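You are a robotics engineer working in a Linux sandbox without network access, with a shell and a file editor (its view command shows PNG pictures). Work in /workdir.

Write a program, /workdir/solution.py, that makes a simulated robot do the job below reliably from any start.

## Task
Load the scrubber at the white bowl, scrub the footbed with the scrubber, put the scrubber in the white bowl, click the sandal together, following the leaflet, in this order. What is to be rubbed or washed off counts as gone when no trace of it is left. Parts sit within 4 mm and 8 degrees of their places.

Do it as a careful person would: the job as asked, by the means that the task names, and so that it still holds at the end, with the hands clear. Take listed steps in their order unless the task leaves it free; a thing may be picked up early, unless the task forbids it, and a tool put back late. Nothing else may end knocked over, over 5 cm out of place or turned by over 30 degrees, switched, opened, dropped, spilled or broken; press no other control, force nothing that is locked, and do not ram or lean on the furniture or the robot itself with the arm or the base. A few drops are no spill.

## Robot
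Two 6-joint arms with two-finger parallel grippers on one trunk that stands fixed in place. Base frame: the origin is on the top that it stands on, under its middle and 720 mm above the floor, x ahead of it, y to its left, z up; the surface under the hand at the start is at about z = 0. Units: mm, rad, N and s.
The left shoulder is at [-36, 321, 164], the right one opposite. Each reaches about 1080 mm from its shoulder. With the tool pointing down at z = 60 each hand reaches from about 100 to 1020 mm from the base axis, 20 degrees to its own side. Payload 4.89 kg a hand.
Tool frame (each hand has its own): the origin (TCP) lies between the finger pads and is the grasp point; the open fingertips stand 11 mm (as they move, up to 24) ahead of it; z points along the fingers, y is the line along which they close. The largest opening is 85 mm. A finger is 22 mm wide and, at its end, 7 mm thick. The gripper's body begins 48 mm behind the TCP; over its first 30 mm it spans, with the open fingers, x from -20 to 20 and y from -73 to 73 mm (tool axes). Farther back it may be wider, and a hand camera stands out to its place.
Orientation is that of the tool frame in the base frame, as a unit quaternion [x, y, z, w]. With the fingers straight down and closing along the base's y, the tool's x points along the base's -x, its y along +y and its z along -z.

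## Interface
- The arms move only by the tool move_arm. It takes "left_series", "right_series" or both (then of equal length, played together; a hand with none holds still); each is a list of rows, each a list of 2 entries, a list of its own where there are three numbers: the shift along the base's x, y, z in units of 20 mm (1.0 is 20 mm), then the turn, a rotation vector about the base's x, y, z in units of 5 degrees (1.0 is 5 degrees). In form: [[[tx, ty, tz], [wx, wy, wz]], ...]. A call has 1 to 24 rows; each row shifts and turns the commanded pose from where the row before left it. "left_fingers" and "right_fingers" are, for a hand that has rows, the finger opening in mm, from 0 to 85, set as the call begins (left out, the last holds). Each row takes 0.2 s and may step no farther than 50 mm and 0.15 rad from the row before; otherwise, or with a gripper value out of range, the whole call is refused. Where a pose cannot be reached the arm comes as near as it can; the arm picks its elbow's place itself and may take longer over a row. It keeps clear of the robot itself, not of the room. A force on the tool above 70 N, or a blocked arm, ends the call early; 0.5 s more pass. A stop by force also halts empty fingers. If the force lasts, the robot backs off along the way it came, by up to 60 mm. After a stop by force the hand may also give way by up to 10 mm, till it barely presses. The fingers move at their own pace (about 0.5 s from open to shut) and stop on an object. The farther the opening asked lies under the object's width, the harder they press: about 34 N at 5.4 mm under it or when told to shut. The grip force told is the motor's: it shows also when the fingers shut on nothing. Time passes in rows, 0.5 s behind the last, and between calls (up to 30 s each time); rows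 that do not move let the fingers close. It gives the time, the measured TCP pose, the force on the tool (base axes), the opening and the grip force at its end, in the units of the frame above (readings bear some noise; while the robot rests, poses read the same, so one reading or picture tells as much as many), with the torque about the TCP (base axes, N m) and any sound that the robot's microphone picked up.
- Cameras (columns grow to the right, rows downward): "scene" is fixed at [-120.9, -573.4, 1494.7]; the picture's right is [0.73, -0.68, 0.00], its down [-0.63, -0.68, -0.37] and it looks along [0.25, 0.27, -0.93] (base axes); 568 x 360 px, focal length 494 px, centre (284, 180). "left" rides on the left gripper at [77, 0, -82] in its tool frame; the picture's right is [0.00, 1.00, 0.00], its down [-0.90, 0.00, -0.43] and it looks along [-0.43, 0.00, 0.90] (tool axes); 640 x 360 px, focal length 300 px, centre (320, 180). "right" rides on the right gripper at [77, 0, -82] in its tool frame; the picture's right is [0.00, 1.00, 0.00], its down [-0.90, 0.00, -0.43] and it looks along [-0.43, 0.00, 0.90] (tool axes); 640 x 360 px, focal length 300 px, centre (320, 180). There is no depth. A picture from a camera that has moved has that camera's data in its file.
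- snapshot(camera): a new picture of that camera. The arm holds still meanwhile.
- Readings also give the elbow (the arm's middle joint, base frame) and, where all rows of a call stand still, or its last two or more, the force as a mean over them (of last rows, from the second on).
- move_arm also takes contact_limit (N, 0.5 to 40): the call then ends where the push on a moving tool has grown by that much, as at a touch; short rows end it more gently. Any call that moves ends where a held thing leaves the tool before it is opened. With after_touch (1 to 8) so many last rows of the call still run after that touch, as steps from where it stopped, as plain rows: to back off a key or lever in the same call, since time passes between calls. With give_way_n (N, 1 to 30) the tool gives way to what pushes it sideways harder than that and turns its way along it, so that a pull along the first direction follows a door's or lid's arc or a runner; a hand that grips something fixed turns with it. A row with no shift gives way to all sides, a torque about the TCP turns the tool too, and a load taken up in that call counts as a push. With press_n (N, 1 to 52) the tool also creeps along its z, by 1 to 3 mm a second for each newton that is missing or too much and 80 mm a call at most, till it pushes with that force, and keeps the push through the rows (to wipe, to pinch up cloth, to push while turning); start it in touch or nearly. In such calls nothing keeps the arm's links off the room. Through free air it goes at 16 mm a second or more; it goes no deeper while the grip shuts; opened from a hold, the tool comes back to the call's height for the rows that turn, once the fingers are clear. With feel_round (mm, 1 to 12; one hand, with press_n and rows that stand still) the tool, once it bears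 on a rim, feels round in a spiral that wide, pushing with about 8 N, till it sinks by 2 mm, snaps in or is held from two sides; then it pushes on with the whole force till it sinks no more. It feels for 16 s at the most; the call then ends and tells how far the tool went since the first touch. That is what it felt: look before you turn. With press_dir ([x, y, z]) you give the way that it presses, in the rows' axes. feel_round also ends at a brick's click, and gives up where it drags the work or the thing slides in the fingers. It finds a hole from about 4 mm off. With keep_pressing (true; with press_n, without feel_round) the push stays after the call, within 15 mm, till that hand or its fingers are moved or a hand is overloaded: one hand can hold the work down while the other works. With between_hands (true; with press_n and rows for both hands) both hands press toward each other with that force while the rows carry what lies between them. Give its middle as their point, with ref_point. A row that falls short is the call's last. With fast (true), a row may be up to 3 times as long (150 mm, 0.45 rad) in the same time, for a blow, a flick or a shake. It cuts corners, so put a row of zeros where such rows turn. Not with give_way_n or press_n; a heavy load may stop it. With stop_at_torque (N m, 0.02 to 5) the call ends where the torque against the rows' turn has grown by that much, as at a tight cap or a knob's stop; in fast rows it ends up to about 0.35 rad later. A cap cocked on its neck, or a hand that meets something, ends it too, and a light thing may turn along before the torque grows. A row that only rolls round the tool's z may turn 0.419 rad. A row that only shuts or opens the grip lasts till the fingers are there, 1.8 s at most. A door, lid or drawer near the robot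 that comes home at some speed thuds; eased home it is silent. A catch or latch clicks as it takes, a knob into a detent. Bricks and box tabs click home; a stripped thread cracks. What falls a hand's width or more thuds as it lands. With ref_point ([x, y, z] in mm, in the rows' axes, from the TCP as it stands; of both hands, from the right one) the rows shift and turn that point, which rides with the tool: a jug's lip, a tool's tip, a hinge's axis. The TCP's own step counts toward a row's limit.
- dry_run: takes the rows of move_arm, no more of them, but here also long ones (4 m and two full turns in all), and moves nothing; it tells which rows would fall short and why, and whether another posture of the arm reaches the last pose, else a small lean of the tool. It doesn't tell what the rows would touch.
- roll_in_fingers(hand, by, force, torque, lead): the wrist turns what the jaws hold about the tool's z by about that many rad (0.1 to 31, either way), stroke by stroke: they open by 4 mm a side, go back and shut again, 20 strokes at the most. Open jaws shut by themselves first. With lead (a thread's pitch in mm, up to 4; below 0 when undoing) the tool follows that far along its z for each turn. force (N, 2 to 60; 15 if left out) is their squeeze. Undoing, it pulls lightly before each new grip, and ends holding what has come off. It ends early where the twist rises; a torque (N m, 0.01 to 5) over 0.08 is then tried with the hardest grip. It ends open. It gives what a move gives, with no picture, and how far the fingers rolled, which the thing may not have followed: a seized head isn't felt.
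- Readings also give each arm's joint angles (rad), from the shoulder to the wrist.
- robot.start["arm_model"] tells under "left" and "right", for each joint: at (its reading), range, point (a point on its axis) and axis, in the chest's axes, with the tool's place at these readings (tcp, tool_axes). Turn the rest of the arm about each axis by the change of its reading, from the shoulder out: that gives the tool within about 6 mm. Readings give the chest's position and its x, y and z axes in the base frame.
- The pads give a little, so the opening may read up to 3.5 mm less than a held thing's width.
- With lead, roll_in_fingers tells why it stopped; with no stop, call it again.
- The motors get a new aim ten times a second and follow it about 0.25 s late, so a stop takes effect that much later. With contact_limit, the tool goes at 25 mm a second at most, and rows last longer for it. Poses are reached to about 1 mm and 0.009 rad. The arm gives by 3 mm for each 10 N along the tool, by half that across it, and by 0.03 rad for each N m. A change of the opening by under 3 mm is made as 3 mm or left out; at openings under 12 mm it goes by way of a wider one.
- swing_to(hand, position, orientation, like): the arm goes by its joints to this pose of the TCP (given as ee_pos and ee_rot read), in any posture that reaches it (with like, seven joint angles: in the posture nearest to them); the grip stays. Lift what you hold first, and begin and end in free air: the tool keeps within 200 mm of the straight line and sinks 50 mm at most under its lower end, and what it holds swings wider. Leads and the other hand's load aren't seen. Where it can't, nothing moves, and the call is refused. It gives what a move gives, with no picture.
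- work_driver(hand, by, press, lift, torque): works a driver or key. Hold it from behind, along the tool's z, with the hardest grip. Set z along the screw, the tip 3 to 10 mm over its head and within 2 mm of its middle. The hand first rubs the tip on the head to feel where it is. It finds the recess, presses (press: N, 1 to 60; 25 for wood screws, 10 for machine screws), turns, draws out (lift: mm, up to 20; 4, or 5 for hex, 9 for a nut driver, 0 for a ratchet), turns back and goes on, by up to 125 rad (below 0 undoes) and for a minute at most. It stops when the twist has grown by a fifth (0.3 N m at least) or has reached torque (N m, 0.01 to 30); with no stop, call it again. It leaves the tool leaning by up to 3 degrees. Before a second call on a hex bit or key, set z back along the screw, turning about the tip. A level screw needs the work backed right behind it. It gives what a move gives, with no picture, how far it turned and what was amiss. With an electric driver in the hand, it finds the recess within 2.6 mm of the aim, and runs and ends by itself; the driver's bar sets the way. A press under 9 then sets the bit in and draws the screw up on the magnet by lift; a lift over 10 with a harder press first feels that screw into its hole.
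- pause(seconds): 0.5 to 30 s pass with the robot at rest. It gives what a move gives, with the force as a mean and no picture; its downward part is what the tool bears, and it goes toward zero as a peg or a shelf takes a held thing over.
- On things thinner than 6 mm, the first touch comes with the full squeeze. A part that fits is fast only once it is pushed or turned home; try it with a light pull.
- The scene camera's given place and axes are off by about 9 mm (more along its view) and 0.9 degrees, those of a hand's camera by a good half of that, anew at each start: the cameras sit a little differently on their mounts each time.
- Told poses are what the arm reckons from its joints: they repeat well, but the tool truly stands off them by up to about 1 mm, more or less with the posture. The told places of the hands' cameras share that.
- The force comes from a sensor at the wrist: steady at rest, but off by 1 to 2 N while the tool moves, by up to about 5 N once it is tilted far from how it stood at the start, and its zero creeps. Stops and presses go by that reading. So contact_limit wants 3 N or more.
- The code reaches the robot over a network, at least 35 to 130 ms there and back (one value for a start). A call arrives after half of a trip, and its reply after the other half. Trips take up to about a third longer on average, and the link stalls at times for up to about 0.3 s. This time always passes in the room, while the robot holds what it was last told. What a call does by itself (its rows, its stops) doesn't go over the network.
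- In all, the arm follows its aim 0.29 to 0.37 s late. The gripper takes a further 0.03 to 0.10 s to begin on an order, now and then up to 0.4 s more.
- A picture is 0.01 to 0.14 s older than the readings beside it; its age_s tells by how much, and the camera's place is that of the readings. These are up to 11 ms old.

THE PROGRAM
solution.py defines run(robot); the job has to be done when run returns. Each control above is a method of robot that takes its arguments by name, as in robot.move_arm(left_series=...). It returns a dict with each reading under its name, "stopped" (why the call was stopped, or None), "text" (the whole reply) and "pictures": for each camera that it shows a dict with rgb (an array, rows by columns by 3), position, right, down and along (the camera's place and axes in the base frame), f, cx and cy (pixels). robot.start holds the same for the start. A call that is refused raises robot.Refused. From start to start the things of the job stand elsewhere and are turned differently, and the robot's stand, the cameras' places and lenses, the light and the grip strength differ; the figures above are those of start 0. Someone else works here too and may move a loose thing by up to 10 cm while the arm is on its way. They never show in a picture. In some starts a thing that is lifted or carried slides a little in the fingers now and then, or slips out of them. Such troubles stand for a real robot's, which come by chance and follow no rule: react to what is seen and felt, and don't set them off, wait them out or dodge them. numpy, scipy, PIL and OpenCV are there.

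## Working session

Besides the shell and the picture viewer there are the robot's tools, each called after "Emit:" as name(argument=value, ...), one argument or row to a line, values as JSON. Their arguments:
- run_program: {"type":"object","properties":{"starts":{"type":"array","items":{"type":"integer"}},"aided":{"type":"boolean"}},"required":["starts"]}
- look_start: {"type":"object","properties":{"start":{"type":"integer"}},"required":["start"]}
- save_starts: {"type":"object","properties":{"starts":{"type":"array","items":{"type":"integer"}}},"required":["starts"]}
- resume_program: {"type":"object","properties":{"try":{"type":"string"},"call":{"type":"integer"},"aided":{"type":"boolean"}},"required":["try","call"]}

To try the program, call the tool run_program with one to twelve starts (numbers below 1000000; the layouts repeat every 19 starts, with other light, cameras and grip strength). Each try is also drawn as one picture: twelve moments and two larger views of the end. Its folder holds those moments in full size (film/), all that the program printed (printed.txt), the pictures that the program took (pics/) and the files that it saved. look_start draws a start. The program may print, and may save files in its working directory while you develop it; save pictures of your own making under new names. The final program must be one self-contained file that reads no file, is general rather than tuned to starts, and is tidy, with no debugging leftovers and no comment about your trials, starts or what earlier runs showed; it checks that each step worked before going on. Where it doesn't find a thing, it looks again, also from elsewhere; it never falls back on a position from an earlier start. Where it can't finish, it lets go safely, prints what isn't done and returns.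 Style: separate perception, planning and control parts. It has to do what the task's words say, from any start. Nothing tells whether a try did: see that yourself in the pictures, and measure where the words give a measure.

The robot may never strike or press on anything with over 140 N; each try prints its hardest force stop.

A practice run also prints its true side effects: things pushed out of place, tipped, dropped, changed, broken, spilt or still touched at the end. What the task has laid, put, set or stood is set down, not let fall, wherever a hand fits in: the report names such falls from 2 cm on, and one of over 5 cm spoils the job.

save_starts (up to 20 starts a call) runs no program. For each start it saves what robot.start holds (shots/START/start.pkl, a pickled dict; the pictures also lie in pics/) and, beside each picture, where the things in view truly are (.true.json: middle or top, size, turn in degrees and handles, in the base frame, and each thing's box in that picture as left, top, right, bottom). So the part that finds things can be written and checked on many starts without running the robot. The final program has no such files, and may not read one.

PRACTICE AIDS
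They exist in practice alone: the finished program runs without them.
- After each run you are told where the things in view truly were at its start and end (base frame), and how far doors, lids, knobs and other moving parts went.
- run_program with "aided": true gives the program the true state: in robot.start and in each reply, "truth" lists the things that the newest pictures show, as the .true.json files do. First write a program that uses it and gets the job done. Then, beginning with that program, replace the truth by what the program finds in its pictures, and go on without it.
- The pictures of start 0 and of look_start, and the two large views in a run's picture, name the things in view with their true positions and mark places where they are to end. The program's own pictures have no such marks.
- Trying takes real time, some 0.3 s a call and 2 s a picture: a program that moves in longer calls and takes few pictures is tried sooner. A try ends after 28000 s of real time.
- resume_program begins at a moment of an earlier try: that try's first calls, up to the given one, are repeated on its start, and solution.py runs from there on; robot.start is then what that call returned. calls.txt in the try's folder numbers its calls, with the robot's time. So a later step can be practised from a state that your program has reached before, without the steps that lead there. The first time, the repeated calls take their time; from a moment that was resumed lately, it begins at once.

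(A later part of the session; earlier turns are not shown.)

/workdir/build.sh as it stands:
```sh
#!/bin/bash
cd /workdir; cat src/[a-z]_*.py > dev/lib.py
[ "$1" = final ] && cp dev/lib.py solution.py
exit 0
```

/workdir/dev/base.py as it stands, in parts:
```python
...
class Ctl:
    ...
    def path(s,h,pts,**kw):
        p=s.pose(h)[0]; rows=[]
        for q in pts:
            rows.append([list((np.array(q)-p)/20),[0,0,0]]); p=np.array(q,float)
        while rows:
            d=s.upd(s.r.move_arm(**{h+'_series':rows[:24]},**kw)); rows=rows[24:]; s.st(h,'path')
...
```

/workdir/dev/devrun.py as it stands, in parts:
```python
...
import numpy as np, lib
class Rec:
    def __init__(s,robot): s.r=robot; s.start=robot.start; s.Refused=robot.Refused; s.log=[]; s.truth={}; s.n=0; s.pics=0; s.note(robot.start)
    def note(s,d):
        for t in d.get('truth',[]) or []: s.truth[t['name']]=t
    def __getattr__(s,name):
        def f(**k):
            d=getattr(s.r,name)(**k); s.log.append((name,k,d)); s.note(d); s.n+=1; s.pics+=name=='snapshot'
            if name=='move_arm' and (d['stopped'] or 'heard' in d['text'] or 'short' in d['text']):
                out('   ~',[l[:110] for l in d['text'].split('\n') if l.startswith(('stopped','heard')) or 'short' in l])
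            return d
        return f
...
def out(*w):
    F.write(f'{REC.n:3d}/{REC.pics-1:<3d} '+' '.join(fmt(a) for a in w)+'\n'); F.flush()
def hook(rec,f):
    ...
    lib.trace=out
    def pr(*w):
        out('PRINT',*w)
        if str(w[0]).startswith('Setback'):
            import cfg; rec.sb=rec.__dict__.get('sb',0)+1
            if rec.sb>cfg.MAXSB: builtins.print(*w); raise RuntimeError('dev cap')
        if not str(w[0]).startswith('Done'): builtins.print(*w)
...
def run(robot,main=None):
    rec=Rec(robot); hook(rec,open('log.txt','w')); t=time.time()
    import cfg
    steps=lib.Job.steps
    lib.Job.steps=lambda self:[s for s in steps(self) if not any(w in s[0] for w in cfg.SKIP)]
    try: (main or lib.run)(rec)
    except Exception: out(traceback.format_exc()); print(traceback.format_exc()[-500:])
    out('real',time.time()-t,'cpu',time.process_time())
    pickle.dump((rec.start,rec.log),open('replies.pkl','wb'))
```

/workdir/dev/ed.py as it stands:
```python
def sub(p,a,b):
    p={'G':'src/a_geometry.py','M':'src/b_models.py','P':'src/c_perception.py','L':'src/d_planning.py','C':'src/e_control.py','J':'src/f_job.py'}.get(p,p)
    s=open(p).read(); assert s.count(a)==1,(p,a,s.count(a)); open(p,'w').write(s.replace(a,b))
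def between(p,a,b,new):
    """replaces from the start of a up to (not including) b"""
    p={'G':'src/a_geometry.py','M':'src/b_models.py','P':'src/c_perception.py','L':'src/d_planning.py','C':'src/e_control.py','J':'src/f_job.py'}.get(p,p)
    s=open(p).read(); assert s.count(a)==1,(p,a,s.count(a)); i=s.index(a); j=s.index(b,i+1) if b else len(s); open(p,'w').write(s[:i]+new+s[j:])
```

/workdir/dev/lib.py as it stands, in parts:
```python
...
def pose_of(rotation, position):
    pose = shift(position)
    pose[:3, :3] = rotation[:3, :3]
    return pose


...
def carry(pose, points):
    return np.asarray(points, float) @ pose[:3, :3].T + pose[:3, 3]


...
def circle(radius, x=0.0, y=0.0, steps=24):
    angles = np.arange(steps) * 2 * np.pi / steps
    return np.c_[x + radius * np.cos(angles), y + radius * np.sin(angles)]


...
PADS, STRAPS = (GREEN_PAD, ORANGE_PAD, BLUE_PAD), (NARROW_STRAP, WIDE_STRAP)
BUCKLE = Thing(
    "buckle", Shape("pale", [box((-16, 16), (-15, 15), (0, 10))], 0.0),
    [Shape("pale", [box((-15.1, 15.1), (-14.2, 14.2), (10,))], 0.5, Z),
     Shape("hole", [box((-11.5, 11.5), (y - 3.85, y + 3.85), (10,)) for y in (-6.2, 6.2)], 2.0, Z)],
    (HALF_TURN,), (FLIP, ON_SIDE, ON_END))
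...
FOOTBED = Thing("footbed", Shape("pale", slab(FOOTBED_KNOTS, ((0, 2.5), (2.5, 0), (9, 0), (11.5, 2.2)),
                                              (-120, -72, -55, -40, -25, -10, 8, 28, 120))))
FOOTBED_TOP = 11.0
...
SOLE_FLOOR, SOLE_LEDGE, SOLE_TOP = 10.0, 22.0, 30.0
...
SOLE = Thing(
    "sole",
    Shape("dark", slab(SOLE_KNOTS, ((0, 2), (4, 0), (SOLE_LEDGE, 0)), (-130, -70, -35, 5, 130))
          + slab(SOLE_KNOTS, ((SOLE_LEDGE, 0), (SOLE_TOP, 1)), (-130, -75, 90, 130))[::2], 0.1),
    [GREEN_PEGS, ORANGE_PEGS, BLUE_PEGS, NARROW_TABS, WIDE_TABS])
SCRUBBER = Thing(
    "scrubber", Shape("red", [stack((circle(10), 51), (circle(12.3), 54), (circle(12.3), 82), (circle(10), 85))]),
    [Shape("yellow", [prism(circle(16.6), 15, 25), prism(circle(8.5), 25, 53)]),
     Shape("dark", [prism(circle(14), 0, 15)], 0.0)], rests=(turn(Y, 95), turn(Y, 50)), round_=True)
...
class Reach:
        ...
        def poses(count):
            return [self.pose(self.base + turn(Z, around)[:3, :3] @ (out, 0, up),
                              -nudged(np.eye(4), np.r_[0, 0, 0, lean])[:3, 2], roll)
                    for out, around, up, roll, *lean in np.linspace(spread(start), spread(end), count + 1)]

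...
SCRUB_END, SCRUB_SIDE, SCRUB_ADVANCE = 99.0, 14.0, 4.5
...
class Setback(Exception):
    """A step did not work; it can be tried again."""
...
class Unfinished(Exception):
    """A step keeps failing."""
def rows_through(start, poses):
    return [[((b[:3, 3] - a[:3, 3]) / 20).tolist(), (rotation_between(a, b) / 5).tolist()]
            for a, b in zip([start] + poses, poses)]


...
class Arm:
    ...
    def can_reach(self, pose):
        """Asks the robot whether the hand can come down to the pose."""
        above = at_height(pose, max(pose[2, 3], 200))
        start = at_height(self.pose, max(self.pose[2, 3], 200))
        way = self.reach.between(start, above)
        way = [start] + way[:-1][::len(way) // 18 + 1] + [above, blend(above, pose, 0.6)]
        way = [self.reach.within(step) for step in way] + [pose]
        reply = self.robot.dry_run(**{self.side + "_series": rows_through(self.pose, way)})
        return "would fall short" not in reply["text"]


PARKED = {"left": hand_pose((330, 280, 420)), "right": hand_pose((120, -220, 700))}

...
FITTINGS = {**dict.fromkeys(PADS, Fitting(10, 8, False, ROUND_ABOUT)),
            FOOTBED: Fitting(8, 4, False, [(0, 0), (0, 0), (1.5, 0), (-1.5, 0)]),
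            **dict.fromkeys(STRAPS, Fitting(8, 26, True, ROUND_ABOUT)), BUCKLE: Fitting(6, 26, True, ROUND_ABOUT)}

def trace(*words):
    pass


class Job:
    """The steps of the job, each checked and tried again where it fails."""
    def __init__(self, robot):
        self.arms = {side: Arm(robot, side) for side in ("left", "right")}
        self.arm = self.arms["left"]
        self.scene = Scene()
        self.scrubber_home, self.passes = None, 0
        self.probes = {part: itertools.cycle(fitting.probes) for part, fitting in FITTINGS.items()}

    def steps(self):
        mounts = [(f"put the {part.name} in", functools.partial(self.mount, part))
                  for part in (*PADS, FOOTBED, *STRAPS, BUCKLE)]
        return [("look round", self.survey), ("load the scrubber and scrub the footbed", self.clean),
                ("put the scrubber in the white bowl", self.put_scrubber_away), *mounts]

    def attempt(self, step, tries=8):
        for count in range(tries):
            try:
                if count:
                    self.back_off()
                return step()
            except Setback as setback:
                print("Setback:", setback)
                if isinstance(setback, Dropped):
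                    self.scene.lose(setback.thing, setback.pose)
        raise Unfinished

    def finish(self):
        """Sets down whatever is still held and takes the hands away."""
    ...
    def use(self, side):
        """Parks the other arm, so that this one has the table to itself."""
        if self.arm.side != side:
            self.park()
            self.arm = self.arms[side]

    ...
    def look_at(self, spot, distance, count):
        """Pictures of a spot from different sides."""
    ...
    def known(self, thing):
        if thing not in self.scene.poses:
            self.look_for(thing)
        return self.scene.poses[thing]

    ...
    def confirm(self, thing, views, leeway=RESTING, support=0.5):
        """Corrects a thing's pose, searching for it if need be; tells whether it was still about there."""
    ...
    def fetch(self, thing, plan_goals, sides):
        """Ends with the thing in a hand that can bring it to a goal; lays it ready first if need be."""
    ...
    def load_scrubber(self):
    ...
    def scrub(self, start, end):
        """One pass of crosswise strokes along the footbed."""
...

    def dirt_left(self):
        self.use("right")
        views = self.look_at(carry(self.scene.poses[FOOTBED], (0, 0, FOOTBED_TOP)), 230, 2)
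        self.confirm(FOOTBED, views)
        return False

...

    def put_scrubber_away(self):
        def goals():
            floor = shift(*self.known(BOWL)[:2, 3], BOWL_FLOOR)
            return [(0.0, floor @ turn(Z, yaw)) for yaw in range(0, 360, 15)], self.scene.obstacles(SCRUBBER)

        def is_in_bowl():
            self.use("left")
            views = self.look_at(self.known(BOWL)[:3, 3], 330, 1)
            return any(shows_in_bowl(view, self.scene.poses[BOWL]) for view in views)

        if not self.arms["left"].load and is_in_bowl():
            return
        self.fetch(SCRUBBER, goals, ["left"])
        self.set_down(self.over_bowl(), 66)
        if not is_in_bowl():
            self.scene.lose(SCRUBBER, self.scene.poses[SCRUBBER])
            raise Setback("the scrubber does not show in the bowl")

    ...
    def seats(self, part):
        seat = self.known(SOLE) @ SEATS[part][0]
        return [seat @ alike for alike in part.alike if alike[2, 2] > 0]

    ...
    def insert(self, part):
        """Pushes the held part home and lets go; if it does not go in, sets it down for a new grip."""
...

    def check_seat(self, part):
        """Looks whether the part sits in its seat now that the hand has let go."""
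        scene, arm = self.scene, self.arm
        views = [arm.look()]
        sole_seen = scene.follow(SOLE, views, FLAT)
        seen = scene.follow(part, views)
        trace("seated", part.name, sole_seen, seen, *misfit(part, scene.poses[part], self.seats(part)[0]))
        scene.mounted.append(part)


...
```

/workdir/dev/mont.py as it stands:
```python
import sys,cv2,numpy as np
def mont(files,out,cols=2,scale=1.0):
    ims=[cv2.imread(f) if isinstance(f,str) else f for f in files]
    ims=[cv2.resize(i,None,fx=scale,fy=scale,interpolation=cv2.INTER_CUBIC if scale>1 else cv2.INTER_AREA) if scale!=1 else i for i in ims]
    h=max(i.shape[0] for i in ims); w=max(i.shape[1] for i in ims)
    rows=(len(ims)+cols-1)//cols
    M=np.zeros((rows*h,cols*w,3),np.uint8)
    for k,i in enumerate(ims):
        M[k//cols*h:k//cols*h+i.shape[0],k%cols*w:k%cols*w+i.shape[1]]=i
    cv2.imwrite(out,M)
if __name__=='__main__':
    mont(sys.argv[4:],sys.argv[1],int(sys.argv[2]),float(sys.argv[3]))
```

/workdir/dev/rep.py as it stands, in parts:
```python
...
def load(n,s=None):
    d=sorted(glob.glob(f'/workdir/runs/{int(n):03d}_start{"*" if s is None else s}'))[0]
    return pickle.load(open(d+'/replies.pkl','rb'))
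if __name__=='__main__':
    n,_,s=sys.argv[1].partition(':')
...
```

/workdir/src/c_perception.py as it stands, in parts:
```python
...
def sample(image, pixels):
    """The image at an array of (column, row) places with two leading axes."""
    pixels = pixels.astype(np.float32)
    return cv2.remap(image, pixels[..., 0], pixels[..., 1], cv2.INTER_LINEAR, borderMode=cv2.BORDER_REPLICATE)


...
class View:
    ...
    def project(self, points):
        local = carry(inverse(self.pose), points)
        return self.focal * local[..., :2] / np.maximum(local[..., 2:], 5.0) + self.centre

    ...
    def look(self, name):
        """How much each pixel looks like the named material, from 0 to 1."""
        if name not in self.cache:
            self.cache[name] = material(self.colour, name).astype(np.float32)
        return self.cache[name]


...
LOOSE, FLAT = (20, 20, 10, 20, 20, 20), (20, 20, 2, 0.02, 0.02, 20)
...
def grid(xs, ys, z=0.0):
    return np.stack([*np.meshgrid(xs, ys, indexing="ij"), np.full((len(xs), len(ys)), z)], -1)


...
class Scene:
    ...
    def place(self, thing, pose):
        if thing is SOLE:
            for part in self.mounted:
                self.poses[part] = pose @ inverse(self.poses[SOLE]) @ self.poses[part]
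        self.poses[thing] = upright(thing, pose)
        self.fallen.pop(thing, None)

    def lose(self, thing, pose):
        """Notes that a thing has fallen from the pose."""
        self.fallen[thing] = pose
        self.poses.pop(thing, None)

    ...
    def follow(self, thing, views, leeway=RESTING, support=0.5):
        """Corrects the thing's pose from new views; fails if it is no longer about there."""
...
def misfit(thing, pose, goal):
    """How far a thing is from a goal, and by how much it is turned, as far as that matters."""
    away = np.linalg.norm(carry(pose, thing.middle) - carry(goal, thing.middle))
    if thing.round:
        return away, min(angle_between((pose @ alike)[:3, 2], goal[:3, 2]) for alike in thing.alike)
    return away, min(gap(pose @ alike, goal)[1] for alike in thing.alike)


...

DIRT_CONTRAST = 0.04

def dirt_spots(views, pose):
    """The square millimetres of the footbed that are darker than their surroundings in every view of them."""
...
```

View /workdir/start0/pics/000_scene.png

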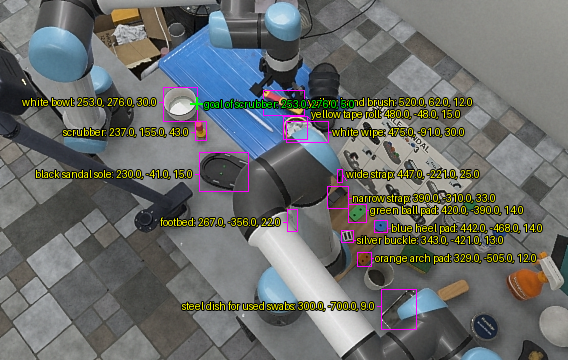

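```bash
cd /workdir && cat > /tmp/e1.py <<'EOF'
import sys; sys.path.insert(0,'dev')
from ed import *
sub('P','DIRT_CONTRAST = 0.04','DIRT_CONTRAST = 0.055')
between('J','    def dirt_left(self):','    def put_scrubber_away(self):','''    def looks_clean(self):
        """Whether pictures from two sides show the whole footbed and no dirt on it."""
        self.use("right")
        views = self.look_at(carry(self.known(FOOTBED), (0, 0, FOOTBED_TOP)), 230, 2)
        self.confirm(FOOTBED, views)
        spots, seen = dirt_spots(views, self.scene.poses[FOOTBED])
        trace("dirt", len(spots), seen * 100, *([spots.mean(axis=0)] if len(spots) else []))
        return len(spots) < 4 and seen > 0.95

    def clean(self):
        """Loads the scrubber and scrubs, two times at least, till the pictures show no dirt."""
        if self.scrubber_home is None:
            self.scrubber_home = self.known(SCRUBBER)[:3, 3] * (1, 1, 0)
        while self.passes < LEAST_PASSES or not self.looks_clean():
            if self.passes == MOST_PASSES:
                self.doubts.append("get the last marks off the footbed")
                return
            self.fetch(SCRUBBER, self.scrubbing_goals, ["left"])
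            self.load_scrubber()
            way = (-1) ** self.passes
            self.scrub(-way * SCRUB_END, way * SCRUB_END)
            self.passes += 1

''')
sub('J','self.scrubber_home, self.passes = None, 0','self.scrubber_home, self.passes, self.doubts = None, 0, []')
sub('J','''

def trace(*words):''','''LEAST_PASSES, MOST_PASSES = 2, 5


def trace(*words):''')
between('J','    def check_seat(self, part):',None,'''    def sits(self, part, views, slack=1.0):
        """Whether the views show the part within 4 mm and 8 degrees of its seat, times the slack."""
        scene = self.scene
        scene.follow(SOLE, views, FLAT)
        seen = scene.follow(part, views)
        away, turned = misfit(part, scene.poses[part], self.seats(part)[0])
        trace("seated", part.name, seen, away, turned)
        return seen and away < 4 * slack and turned < 8 * slack

    def check_seat(self, part):
        """Looks whether the part sits in its seat now that the hand has let go, and again if in doubt."""
        scene, clicked = self.scene, FITTINGS[part].clicks
        if not self.sits(part, [self.arm.look()]):
            views = self.look_at(self.seats(part)[0][:3, 3], 260, 3)
            if not self.confirm(SOLE, views, FLAT):
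                scene.place(part, self.seats(part)[0])
                views = self.look_at(self.seats(part)[0][:3, 3], 260, 3)
            if not self.sits(part, views, 2.0 if clicked else 1.0):
                if not scene.follow(part, views):
                    scene.lose(part, scene.poses[part])
                raise Setback(f"the {part.name} does not sit in its seat")
        scene.mounted.append(part)

    def inspect(self):
        """A last look at the sandal, with the hands clear of it."""
        views = self.look_at(carry(self.known(SOLE), (0, 0, SOLE_TOP)), 260, 3)
        self.confirm(SOLE, views, FLAT, 0.35)
        self.doubts += [f"seat the {part.name}" for part in (FOOTBED, *STRAPS, BUCKLE) if not self.sits(part, views)]


def run(robot):
    job = Job(robot)
    steps = job.steps()
    try:
        while steps:
            job.attempt(steps[0][1])
            print("Done:", steps.pop(0)[0])
    except Exception as error:
        print("Giving up:", repr(error))
    job.finish()
    undone = job.doubts + [name for name, _ in steps]
    print("Not done: " + "; ".join(undone) if undone else "The job is done.")
''')
sub('J','''self.put_scrubber_away), *mounts]''','''self.put_scrubber_away), *mounts,
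                ("look the sandal over", self.inspect)]''')
sub('J','''        raise Unfinished
''','''        raise Unfinished("a step keeps failing")
''')
sub('C','''        reply = self.robot.dry_run(**{self.side + "_series": rows_through(self.pose, way)})
        return "would fall short" not in reply["text"]''','''        try:
            reply = self.robot.dry_run(**{self.side + "_series": rows_through(self.pose, way)})
        except self.robot.Refused:
            return False
        return "would fall short" not in reply["text"]''')
sub('dev/devrun.py',"raise RuntimeError('dev cap')","raise DevCap('dev cap')")
sub('dev/devrun.py',"class Rec:","class DevCap(BaseException): pass\nclass Rec:")
sub('dev/devrun.py',"except Exception: out(","except BaseException: out(")
sub('dev/devrun.py',"    def pr(*w):\n","    def pr(*w):\n        if str(w[0]).startswith('Giving'): out(traceback.format_exc())\n")
EOF
python3 /tmp/e1.py && ./build.sh && python3 -c "
import sys; sys.path.insert(0,'dev'); import lib" && cat solution.py; grep -n "fell short" -B12 -A6 runs/019_start4/log.txt | cut -c1-170
```

```text
import sys
sys.path.insert(0,'/workdir/dev')
import devrun
def run(robot): devrun.run(robot)
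3- 45/13  find footbed True [sup 0.82 n905 (231.6 -344.2 16.8 | 0.7 -0.1 -98.2)] 
4- 45/13  find green pad True [sup 1.00 n431 (378.2 -399.7 8.8 | 0.2 -0.9 81.8)] 
5- 45/13  find orange pad True [sup 0.91 n250 (300.3 -479.8 8.4 | -1.2 0.0 32.0)] 
6- 45/13  find blue pad True [sup 0.95 n269 (369.7 -474.4 8.9 | -1.1 -0.5 -2.3)] 
7- 45/13  find narrow strap True [sup 0.91 n710 (360.0 -316.1 7.8 | -0.0 -0.5 81.9)] 
8- 45/13  find wide strap True [sup 0.89 n832 (370.6 -242.1 8.4 | -0.0 0.0 81.7)] 
9- 45/13  find buckle True [sup 0.94 n502 (319.4 -402.8 8.2 | -0.4 2.7 74.4)] 
10- 45/13  find white bowl True [sup 0.61 n256 (361.8 307.3 -5.5 | -0.0 0.0 2.6)] 
11- 45/13  find scrubber True [sup 0.80 n218 (240.1 168.1 0.1 | -0.0 -0.0 -1.4)] 
12- 45/13  PRINT Done: look round
13- 53/14  follow scrubber True [sup 0.83 n135 (240.5 168.5 0.3 | 0.0 -0.0 -2.3)] moved 0.6 0.9
14- 55/14     ~ ["left hand out of reach, approached as far as the arm can: row 9 (row 9: the arm would meet the robot's body; s"]
15: 55/14  PRINT Setback: the left arm fell short
16- 70/15  follow scrubber True [sup 0.80 n144 (241.3 168.8 0.1 | 0.0 -0.0 -2.3)] moved 0.9 0.0
17- 73/15  grip scrubber (238.9 168.3 71.0 | -180.0 40.0 -167.3) 0.2 24.8 21.9 [0.9, 0.3, 0.6]
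18- 76/16  in hand scrubber [sup 0.50 n133 (42.0 -0.0 57.6 | -180.0 -37.9 179.9) sq-0.03]
19- 84/17  in hand scrubber [sup 0.51 n134 (41.6 0.2 58.0 | -179.8 -37.2 179.9) sq-0.03]
20- 84/17  follow white bowl False [sup 0.19 n164 (365.1 313.8 -5.5 | -0.0 0.0 2.6)] moved 7.4 0.0
21-100/21  find white bowl False [sup 0.47 n324 (358.0 307.7 -5.0 | 0.0 0.0 9.5)] moved 3.8 6.9
```

```bash
cd /workdir && python3 - <<'EOF'
import sys; sys.path.insert(0,'dev')
import rep
st,log=rep.load(19,4)
for k in range(46,58):
    name,kw,d=log[k-1]
    print(k,name,{a:(len(b) if 'series' in a else b) for a,b in kw.items()},d.get('left_ee_pos'),d.get('left_ee_rot'),d.get('left_joint angles'))
    if 'short' in d['text']: print(d['text'][:900])
print(st['arm_model']['left']['point'][0],st['chest position'])
EOF
```

```text
46 dry_run {'left_series': 20} None None None
left hand would fall short: row 19, 20 (row 19: the arm would meet the robot's body; short by 24.0 mm and 0.0 rad; another posture of the arm reaches the last pose)
47 dry_run {'left_series': 17} None None None
left hand would fall short: row 17 (row 17: the arm would meet the robot's body; short by 52.0 mm and 0.0 rad; no clear posture reaches the last pose from here; it does with the tool turned by [0.07, 0.244, 0.0] rad about the base axes)
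48 dry_run {'left_series': 13} None None None
left hand would fall short: row 12, 13 (row 12: the arm would meet the robot's body; short by 28.0 mm and 0.0 rad; another posture of the arm reaches the last pose)
49 dry_run {'left_series': 15} None None None
50 dry_run {'left_series': 15} None None None
51 move_arm {'left_series': 13, 'left_fingers': 40.6} [219.5, 167.6, 138.2] [0.013, 0.966, -0.005, 0.259] [0.855, -0.487, 0.0, 2.681, 2.569, 1.946, 0.756]
52 move_arm {'left_series': 1} [219.8, 167.7, 138.5] [0.014, 0.966, -0.004, 0.259] [0.857, -0.485, 0.0, 2.677, 2.564, 1.948, 0.757]
53 snapshot {'camera': 'left'} None None None
54 move_arm {'left_series': 1} [225.7, 168.2, 114.6] [0.019, 0.966, -0.005, 0.259] [0.831, -0.4, 0.0, 2.728, 2.716, 1.936, 0.717]
55 move_arm {'contact_limit': 4.0, 'left_series': 9} [236.0, 167.8, 79.2] [0.02, 0.965, -0.006, 0.26] [0.796, -0.211, 0.0, 2.784, 2.976, 1.922, 0.684]
clock: 80.5
left_ee_pos: [236.0, 167.8, 79.2]
left_ee_rot: [0.02, 0.965, -0.006, 0.26]
left_contact_force: [0.5, 0.2, 0.8]
left_moment: [0.01, 0.13, -0.03]
left_grip_width: 41.2
left_gripper_force: 0.2
left_joint angles: [0.796, -0.211, 0.0, 2.784, 2.976, 1.922, 0.684]
left_elbow: [-7.0, 479.1, 579.8]
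left hand out of reach, approached as far as the arm can: row 9 (row 9: the arm would meet the robot's body; short by 5.0 mm and 0.0 rad)
right_ee_pos: [119.5, -220.3, 699.7]
right_ee_rot: [0.001, 1.0, 0.0, 0.001]
right_contact_force: [0.7, -0.7, 0.2]
right_moment: [0.1, 0.11, 0.0]
right_grip_width: 85.2
right_gripper_force: 0.1
right_joint angles: [0.581, -0.215, 0.0, 0.606, 0.393, 1.571, 0.583]
right_elbow: [-20.0, -463.9, 579.1]
left joints allow a turn about the tool's z of: [3.665, 0.0]
chest position: [-0.1, 0.0, 164.2]
chest axes: [[1.0, 0.0, 0.0], [0.0, 1.0, 0.0], [0.0, 0.0, 1.0]]
56 move_arm {'left_series': 4} [235.5, 168.1, 128.7] [0.02, 0.965, -0.006, 0.26] [0.796, -0.436, 0.0, 2.7, 2.667, 1.922, 0.682]
57 dry_run {'left_series': 7} None None None
left hand would fall short: row 6, 7 (row 6: the arm would meet the robot's body; short by 24.0 mm and 0.0 rad; another posture of the arm reaches the last pose)
[60.0, 420.0, 0.0] [-0.1, 0.0, 164.2]
```

Emit:
run_program(
  starts=[101,102,103,104,105,106],
  aided=true,
)

```text
start 101: the program ran to its end; ended at 588 s after 468 calls; force stops 0; side effects: none; picture: runs/020_start101/film.png
truly, at the start (base frame, mm): scrubber middle [237.0, 141.0, 43.0], turned -92.0 degrees; white bowl middle [286.0, 261.0, 30.0], turned 48.0 degrees; footbed middle [267.0, -356.0, 22.0], turned -90.0 degrees; bowl top [286.0, 261.0, 5.0], turned 48.0 degrees; black sandal sole middle [295.0, -45.0, 15.0], turned -90.0 degrees; blue heel pad middle [464.0, -467.0, 11.0], turned 90.0 degrees; orange arch pad middle [367.0, -473.0, 14.0], turned -147.0 degrees; green ball pad middle [452.0, -396.0, 14.0], turned 161.0 degrees; wide strap middle [436.0, -229.0, 28.0], turned -71.0 degrees; narrow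 strap middle [390.0, -310.0, 33.0], turned -90.0 degrees; silver buckle middle [348.0, -405.0, 13.0], turned -138.0 degrees; horsehair polish brush middle [300.0, -880.0, 19.0], turned -78.0 degrees; stain remover spray trigger middle [620.0, -841.0, 180.0], turned to -0.0 degrees (shut 0.0, open 20.0); steel dish for used swabs middle [300.0, -700.0, 9.0], turned -2.0 degrees; nail brush middle [450.0, -750.0, 17.0], turned -20.0 degrees; white wipe middle [475.0, -91.0, 30.0], its own corners [[470.0, -13.0, 26.0], [408.0, -155.0, 2.0], [522.0, -179.0, 0.0], [494.0, -19.0, 24.0]], 58% lying open
truly, at the end (base frame, mm): scrubber middle [286.0, 260.0, 48.0], turned -51.0 degrees; white bowl middle [286.0, 261.0, 30.0], turned 48.0 degrees; footbed middle [295.0, -44.0, 28.0], turned -89.0 degrees; bowl top [286.0, 261.0, 5.0], turned 48.0 degrees; black sandal sole middle [295.0, -45.0, 15.0], turned -90.0 degrees; wide strap middle [295.0, -40.0, 56.0], turned -89.0 degrees; narrow strap middle [295.0, -100.0, 47.0], turned -89.0 degrees; silver buckle middle [295.0, -40.0, 90.0], turned -90.0 degrees
truly, parts that move: stain remover spray trigger turns from 0 (shut) to 20 (open) degrees: -0 at the start, -0 to -0 on the way, -0 at the end; steel pump dish slides from 0 (shut) to 6 (open) mm: -0 at the start, -0 to -0 on the way, -0 at the end
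The narrow strap is not where it was.
The wide strap is not where it was.
Setback: the fingers did not close on the buckle
Not done: seat the wide strap

start 102: the program ran to its end; ended at 905 s after 600 calls; force stops 0; side effects: none; picture: runs/020_start102/film.png
truly, at the start (base frame, mm): scrubber middle [246.0, 158.0, 43.0], turned -67.0 degrees; white bowl middle [345.0, 284.0, 30.0], turned 106.0 degrees; footbed middle [228.0, -369.0, 22.0], turned -89.0 degrees; bowl top [345.0, 284.0, 5.0], turned 106.0 degrees; black sandal sole middle [307.0, -61.0, 15.0], turned -86.0 degrees; blue heel pad middle [386.0, -475.0, 14.0], turned -89.0 degrees; orange arch pad middle [319.0, -461.0, 14.0], turned -89.0 degrees; green ball pad middle [382.0, -400.0, 14.0], turned -89.0 degrees; wide strap middle [350.0, -270.0, 29.0], turned 78.0 degrees; narrow strap middle [351.0, -321.0, 33.0], turned -89.0 degrees; silver buckle middle [314.0, -387.0, 13.0], turned -89.0 degrees; horsehair polish brush middle [300.0, -880.0, 19.0], turned -78.0 degrees; steel dish for used swabs middle [300.0, -700.0, 9.0], turned -2.0 degrees; cream brush cup middle [310.0, -570.0, 48.0], turned -90.0 degrees; white wipe middle [475.0, -91.0, 30.0], its own corners [[470.0, -13.0, 26.0], [408.0, -155.0, 2.0], [522.0, -179.0, 0.0], [494.0, -19.0, 24.0]], 58% lying open; polish tin lid middle [440.0, -880.0, 18.0], turned -90.0 degrees
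truly, at the end (base frame, mm): scrubber middle [344.0, 283.0, 48.0], turned -35.0 degrees; white bowl middle [346.0, 284.0, 30.0], turned 106.0 degrees; footbed middle [308.0, -60.0, 28.0], turned -86.0 degrees; bowl top [346.0, 284.0, 5.0], turned 106.0 degrees; black sandal sole middle [308.0, -61.0, 15.0], turned -86.0 degrees; wide strap middle [308.0, -56.0, 56.0], turned -86.0 degrees; narrow strap middle [312.0, -116.0, 47.0], turned -86.0 degrees; silver buckle middle [308.0, -56.0, 90.0], turned -86.0 degrees; steel pump dish middle [630.0, 242.0, 95.0], slid to -0.0 (shut 0.0, open 6.0)
truly, parts that move: steel pump dish slides from 0 (shut) to 6 (open) mm: -0 at the start, -0 to -0 on the way, -0 at the end
The wide strap is not where it was.
The wide strap is not where it was.
Not done: get the last marks off the footbed; seat the wide strap

start 103: the program ran to its end; ended at 516 s after 368 calls; force stops 0; side effects: none; picture: runs/020_start103/film.png
truly, at the start (base frame, mm): scrubber middle [242.0, 155.0, 43.0], turned -89.0 degrees; white bowl middle [355.0, 314.0, 30.0], turned -91.0 degrees; footbed middle [279.0, -344.0, 22.0], turned -89.0 degrees; bowl top [355.0, 314.0, 5.0], turned -91.0 degrees; black sandal sole middle [261.0, -103.0, 15.0], turned 0.0 degrees; blue heel pad middle [465.0, -456.0, 14.0], turned -88.0 degrees; orange arch pad middle [370.0, -436.0, 14.0], turned -89.0 degrees; green ball pad middle [451.0, -367.0, 14.0], turned -172.0 degrees; wide strap middle [400.0, -221.0, 42.0], turned -89.0 degrees; narrow strap middle [401.0, -296.0, 33.0], turned -89.0 degrees; silver buckle middle [365.0, -362.0, 13.0], turned -89.0 degrees; green screw cap middle [620.0, -610.0, 165.0],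 turned -90.0 degrees; cream brush cup middle [310.0, -570.0, 48.0], turned -90.0 degrees; sandal leaflet middle [590.0, -390.0, 120.0], turned -90.0 degrees; sponge middle [450.0, -610.0, 16.0]; shoe soap bottle middle [620.0, -610.0, 85.0], turned -90.0 degrees
truly, at the end (base frame, mm): scrubber middle [354.0, 313.0, 48.0], turned -59.0 degrees; white bowl middle [355.0, 314.0, 30.0], turned -91.0 degrees; footbed middle [263.0, -102.0, 28.0], turned 0.0 degrees; bowl top [355.0, 314.0, 5.0], turned -91.0 degrees; black sandal sole middle [263.0, -102.0, 15.0], turned 0.0 degrees; wide strap middle [258.0, -102.0, 56.0], turned 0.0 degrees; narrow strap middle [318.0, -102.0, 47.0], turned 0.0 degrees; silver buckle middle [258.0, -102.0, 90.0], turned 0.0 degrees
truly, parts that move: steel pump dish slides from 0 (shut) to 6 (open) mm: -0 at the start, -0 to -0 on the way, -0 at the end
Not done: seat the wide strap

start 104: the program ran to its end; ended at 521 s after 371 calls; force stops 0; side effects: none; picture: runs/020_start104/film.png
truly, at the start (base frame, mm): scrubber middle [247.0, 142.0, 43.0], turned -92.0 degrees; white bowl middle [252.0, 289.0, 30.0], turned -171.0 degrees; footbed middle [267.0, -356.0, 22.0], turned -90.0 degrees; black sandal sole middle [216.0, -106.0, 15.0], turned 9.0 degrees; blue heel pad middle [433.0, -511.0, 11.0], turned 47.0 degrees; orange arch pad middle [355.0, -479.0, 14.0], turned 170.0 degrees; green ball pad middle [420.0, -390.0, 14.0], turned -90.0 degrees; wide strap middle [390.0, -235.0, 42.0], turned -90.0 degrees; narrow strap middle [390.0, -310.0, 33.0], turned -90.0 degrees; silver buckle middle [353.0, -420.0, 13.0], turned -16.0 degrees; green screw cap middle [620.0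, -610.0, 165.0], turned -90.0 degrees; white wipe middle [475.0, -91.0, 30.0], its own corners [[470.0, -13.0, 26.0], [408.0, -155.0, 2.0], [522.0, -179.0, 0.0], [494.0, -19.0, 24.0]], 58% lying open; yellow tape roll middle [480.0, -48.0, 15.0], turned -50.0 degrees; yellow hand brush middle [520.0, 62.0, 12.0], turned -73.0 degrees; pale blue toothbrush middle [415.0, 91.0, 7.0], turned 95.0 degrees; sandal leaflet middle [590.0, -390.0, 120.0], turned -90.0 degrees
truly, at the end (base frame, mm): scrubber middle [253.0, 288.0, 48.0], turned -33.0 degrees; white bowl middle [252.0, 289.0, 30.0], turned -171.0 degrees; footbed middle [216.0, -106.0, 28.0], turned 8.0 degrees; bowl top [252.0, 289.0, 5.0], turned -171.0 degrees; black sandal sole middle [216.0, -106.0, 15.0], turned 8.0 degrees; wide strap middle [212.0, -107.0, 56.0], turned 9.0 degrees; narrow strap middle [271.0, -98.0, 47.0], turned 8.0 degrees; silver buckle middle [212.0, -107.0, 90.0], turned 9.0 degrees; steel pump dish middle [630.0, 242.0, 95.0], slid to -0.0 (shut 0.0, open 6.0)
truly, parts that move: steel pump dish slides from 0 (shut) to 6 (open) mm: -0 at the start, -0 to -0 on the way, -0 at the end
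Not done: seat the wide strap

start 105: the program ran to its end; ended at 626 s after 458 calls; force stops 0; side effects: none; picture: runs/020_start105/film.png
truly, at the start (base frame, mm): scrubber middle [234.0, 104.0, 43.0], turned -87.0 degrees; white bowl middle [285.0, 231.0, 30.0], turned -79.0 degrees; footbed middle [245.0, -398.0, 22.0], turned -93.0 degrees; bowl top [285.0, 231.0, 5.0], turned -79.0 degrees; black sandal sole middle [316.0, -93.0, 15.0], turned 93.0 degrees; blue heel pad middle [404.0, -555.0, 13.0], turned -55.0 degrees; orange arch pad middle [328.0, -496.0, 14.0], turned -93.0 degrees; green ball pad middle [396.0, -440.0, 14.0], turned -93.0 degrees; wide strap middle [415.0, -290.0, 29.0], turned 59.0 degrees; narrow strap middle [370.0, -358.0, 33.0], turned -93.0 degrees; silver buckle middle [329.0, -421.0, 13.0], turned -93.0 degrees; sandal leaflet middle [590.0, -440.0, 120.0], turned -90.0 degrees; sandal board middle [313.0, -401.0, 11.0], turned -93.0 degrees; white wipe middle [475.0, -141.0, 30.0], its own corners [[470.0, -63.0, 26.0], [408.0, -205.0, 2.0], [522.0, -229.0, 0.0], [494.0, -69.0, 24.0]], 58% lying open; green screw cap middle [620.0, -660.0, 165.0], turned -90.0 degrees; cream brush cup middle [310.0, -620.0, 48.0], turned -90.0 degrees
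truly, at the end (base frame, mm): scrubber middle [284.0, 230.0, 48.0], turned -34.0 degrees; white bowl middle [285.0, 231.0, 30.0], turned -79.0 degrees; footbed middle [317.0, -93.0, 28.0], turned 93.0 degrees; bowl top [285.0, 231.0, 5.0], turned -79.0 degrees; black sandal sole middle [317.0, -92.0, 15.0], turned 93.0 degrees; wide strap middle [317.0, -97.0, 56.0], turned -87.0 degrees; narrow strap middle [314.0, -37.0, 47.0], turned -87.0 degrees; silver buckle middle [317.0, -97.0, 90.0], turned -87.0 degrees; steel pump dish middle [630.0, 192.0, 95.0], slid to -0.0 (shut 0.0, open 6.0)
truly, parts that move: steel pump dish slides from 0 (shut) to 6 (open) mm: -0 at the start, -0 to -0 on the way, -0 at the end
The wide strap is not where it was.
Not done: seat the wide strap

start 106: the program ran to its end; ended at 654 s after 448 calls; force stops 0; side effects: none; picture: runs/020_start106/film.png
truly, at the start (base frame, mm): scrubber middle [241.0, 89.0, 43.0], turned -76.0 degrees; white bowl middle [256.0, 211.0, 30.0], turned 163.0 degrees; footbed middle [267.0, -406.0, 22.0], turned -90.0 degrees; black sandal sole middle [221.0, -83.0, 15.0], turned -44.0 degrees; blue heel pad middle [386.0, -563.0, 10.0], turned 108.0 degrees; orange arch pad middle [361.0, -489.0, 14.0], turned -80.0 degrees; green ball pad middle [458.0, -435.0, 13.0], turned 178.0 degrees; wide strap middle [400.0, -262.0, 29.0], turned 86.0 degrees; narrow strap middle [390.0, -360.0, 33.0], turned -90.0 degrees; silver buckle middle [352.0, -425.0, 13.0], turned -90.0 degrees; white wipe middle [475.0, -141.0, 30.0], its own corners [[470.0, -63.0, 26.0], [408.0, -205.0, 2.0], [522.0, -229.0, 0.0], [494.0, -69.0, 24.0]], 58% lying open; yellow tape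 roll middle [480.0, -98.0, 15.0], turned -50.0 degrees; sandal leaflet middle [593.0, -431.0, 120.0], turned -91.0 degrees; green screw cap middle [620.0, -660.0, 165.0], turned -90.0 degrees; yellow hand brush middle [520.0, 12.0, 12.0], turned -73.0 degrees; cream brush cup middle [310.0, -620.0, 48.0], turned -90.0 degrees
truly, at the end (base frame, mm): scrubber middle [255.0, 210.0, 48.0], turned -27.0 degrees; white bowl middle [256.0, 211.0, 30.0], turned 163.0 degrees; footbed middle [222.0, -81.0, 28.0], turned -43.0 degrees; bowl top [256.0, 211.0, 5.0], turned 163.0 degrees; black sandal sole middle [222.0, -81.0, 15.0], turned -43.0 degrees; wide strap middle [219.0, -78.0, 56.0], turned -43.0 degrees; narrow strap middle [263.0, -119.0, 47.0], turned -44.0 degrees; silver buckle middle [219.0, -78.0, 90.0], turned -43.0 degrees
truly, parts that move: steel pump dish slides from 0 (shut) to 6 (open) mm: -0 at the start, -0 to -0 on the way, -0 at the end
The wide strap is not where it was.
Setback: the wide strap slipped out of the fingers
Not done: seat the wide strap
```

```bash
cd /workdir; for s in 101 102 103 104 105 106; do echo == $s; grep -E "dirt|seated|real|PRINT (S|The)|~ .*(short|stopped: (?!touch))" runs/020_start$s/log.txt | cut -c1-130; done
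```

```text
== 101
120/23  dirt 0 100.0
173/32  seated green pad True 1.0 0.1
202/38  seated orange pad True 1.0 0.4
232/44  seated blue pad True 1.2 0.0
281/54  seated footbed True 0.7 0.1
314/58  PRINT The narrow strap is not where it was.
344/64  seated narrow strap True 2.1 0.1
367/69  PRINT The wide strap is not where it was.
398/75  seated wide strap True 1.5 0.2
424/80  PRINT Setback: the fingers did not close on the buckle
454/86  seated buckle True 0.6 0.6
466/89  seated footbed True 1.2 0.1
466/89  seated narrow strap True 1.0 0.0
466/89  seated wide strap False 1.5 0.2
466/89  seated buckle True 1.9 0.7
468/89  real 1407.5 cpu 61.7
== 102
122/22  dirt 30 98.5 [-52.4, -22.1, 11.0]
160/26  dirt 76 99.0 [13.2, -10.8, 11.0]
198/30  dirt 82 98.5 [6.2, -10.2, 11.0]
236/34  dirt 82 98.8 [39.2, -5.9, 11.0]
288/43  seated green pad True 0.9 0.6
335/52  seated orange pad True 0.7 0.3
365/58  seated blue pad True 0.9 0.0
397/64  seated footbed True 0.9 0.4
466/77  seated narrow strap True 2.6 0.6
487/82  PRINT The wide strap is not where it was.
526/90  PRINT The wide strap is not where it was.
556/96  seated wide strap True 1.2 0.4
586/102 seated buckle True 0.1 0.0
598/105 seated footbed True 0.8 0.5
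598/105 seated narrow strap True 1.3 0.6
598/105 seated wide strap False 1.2 0.4
598/105 seated buckle True 1.8 0.5
600/105 real 2100.3 cpu 107.3
== 103
121/23  dirt 0 100.0
172/32  seated green pad True 0.9 0.5
201/38  seated orange pad True 0.9 0.6
230/44  seated blue pad True 0.7 0.0
261/50  seated footbed True 1.2 0.1
294/56  seated narrow strap True 2.3 0.0
324/62  seated wide strap True 2.0 0.0
354/68  seated buckle True 0.9 0.2
366/71  seated footbed True 1.3 0.1
366/71  seated narrow strap True 0.2 0.2
366/71  seated wide strap False 2.0 0.0
366/71  seated buckle True 1.6 0.1
368/71  real 1111.0 cpu 41.1
== 104
121/23  dirt 0 100.0
174/32  seated green pad True 1.1 0.3
204/38  seated orange pad True 1.0 0.2
233/44  seated blue pad True 1.2 0.0
265/50  seated footbed True 0.9 0.4
297/56  seated narrow strap True 1.6 0.1
327/62  seated wide strap True 1.1 0.3
357/68  seated buckle True 2.1 0.2
369/71  seated footbed True 1.1 0.4
369/71  seated narrow strap True 0.4 0.5
369/71  seated wide strap False 1.1 0.3
369/71  seated buckle True 1.8 0.3
371/71  real 1227.4 cpu 38.6
== 105
124/23  dirt 0 100.0
177/32  seated green pad True 1.2 0.2
207/38  seated orange pad True 0.9 0.1
237/44  seated blue pad True 1.0 0.0
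269/50  seated footbed True 0.6 0.1
321/59  seated narrow strap True 2.7 0.1
342/64  PRINT The wide strap is not where it was.
372/70  seated wide strap True 1.4 0.0
444/87  seated buckle True 1.0 0.1
456/90  seated footbed True 0.9 0.4
456/90  seated narrow strap True 0.5 0.3
456/90  seated wide strap False 1.4 0.0
456/90  seated buckle True 2.0 0.3
458/90  real 1440.2 cpu 76.4
== 106
118/23  dirt 0 100.0
187/35  seated green pad True 1.4 0.2
216/41  seated orange pad True 0.3 0.2
245/47  seated blue pad True 1.1 0.0
276/53  seated footbed True 1.0 0.3
327/62  seated narrow strap True 2.6 0.2
348/67  PRINT The wide strap is not where it was.
357/68  PRINT Setback: the wide strap slipped out of the fingers
404/78  seated wide strap True 1.5 0.1
434/84  seated buckle True 1.2 0.1
446/87  seated footbed True 0.6 0.1
446/87  seated narrow strap True 0.5 0.6
446/87  seated wide strap False 1.5 0.1
446/87  seated buckle True 1.5 0.6
448/87  real 1551.9 cpu 83.1grep: warning: ? at start of expression
grep: warning: ? at start of expression
grep: warning: ? at start of expression
grep: warning: ? at start of expression
grep: warning: ? at start of expression
grep: warning: ? at start of expression
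```

View /workdir/runs/020_start102/film.png

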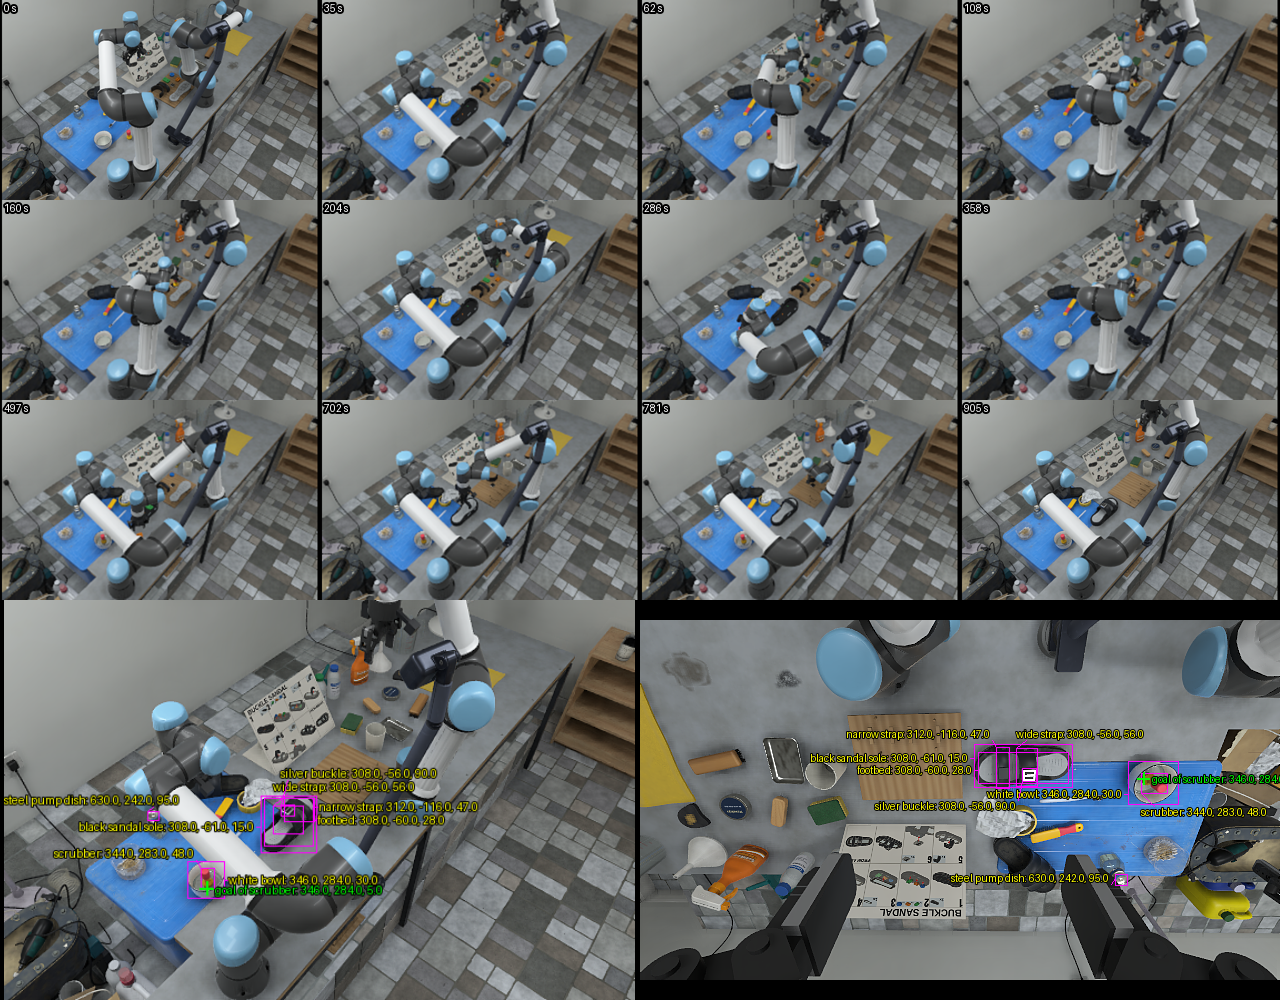

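```bash
cd /workdir && cat > dev/dirtview.py <<'EOF'
import sys,re; sys.path.insert(0,'/workdir/dev')
from data import *; import rep
def rect(v,pose,s=2.5,lo=.75,hi=1.12):
    cells=grid(np.arange(-122,122,1/s),np.arange(-47,47,1/s),FOOTBED_TOP)
    im=sample(v.rgb.astype(np.float32),v.project(carry(pose,cells))).transpose(1,0,2)
    m=np.median(im[int(30*s):int(64*s),int(30*s):-int(30*s)].reshape(-1,3),0)
    return (np.clip((im/m-lo)/(hi-lo),0,1)*255).astype(np.uint8)[...,::-1].copy()
def poses(n,s):
    out=[];last=None
    for l in open(f'/workdir/runs/{n:03d}_start{s}/log.txt'):
        m=re.match(r'\s*(\d+)/(\d+)\s+(follow|find) footbed True \[sup \S+ n\d+ \((\S+) (\S+) (\S+) \| (\S+) (\S+) (\S+)\)',l)
        if m:
            f=[float(x) for x in m.groups()[3:]]; last=pose_of(Rotation.from_euler('xyz',f[3:],degrees=True).as_matrix(),f[:3])
        m=re.match(r'\s*(\d+)/(\d+)\s+dirt',l)
        if m: out.append((int(m[2]),last))
    return out
if __name__=='__main__':
    rows=[]
    for a in sys.argv[1:]:
        n,s=map(int,a.split(':')); W=rep.views(n,s)
        for k,p in poses(n,s):
            spots,seen=dirt_spots(W[k-1:k+1],p)
            ims=[rect(W[j],p) for j in (k-1,k)]
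            for x,y,_ in spots: cv2.circle(ims[1],(int((x+122)*2.5),int((y+47)*2.5)),0,(0,0,255),-1)
            cv2.putText(ims[0],f'{s}/{k} {len(spots)}',(2,14),0,.5,(0,255,255),1)
            rows.append(np.hstack(ims))
    cv2.imwrite('/workdir/v/dirt.png',np.vstack(rows))
EOF
python3 dev/dirtview.py 20:102 20:101
```

```text
(no output)
```

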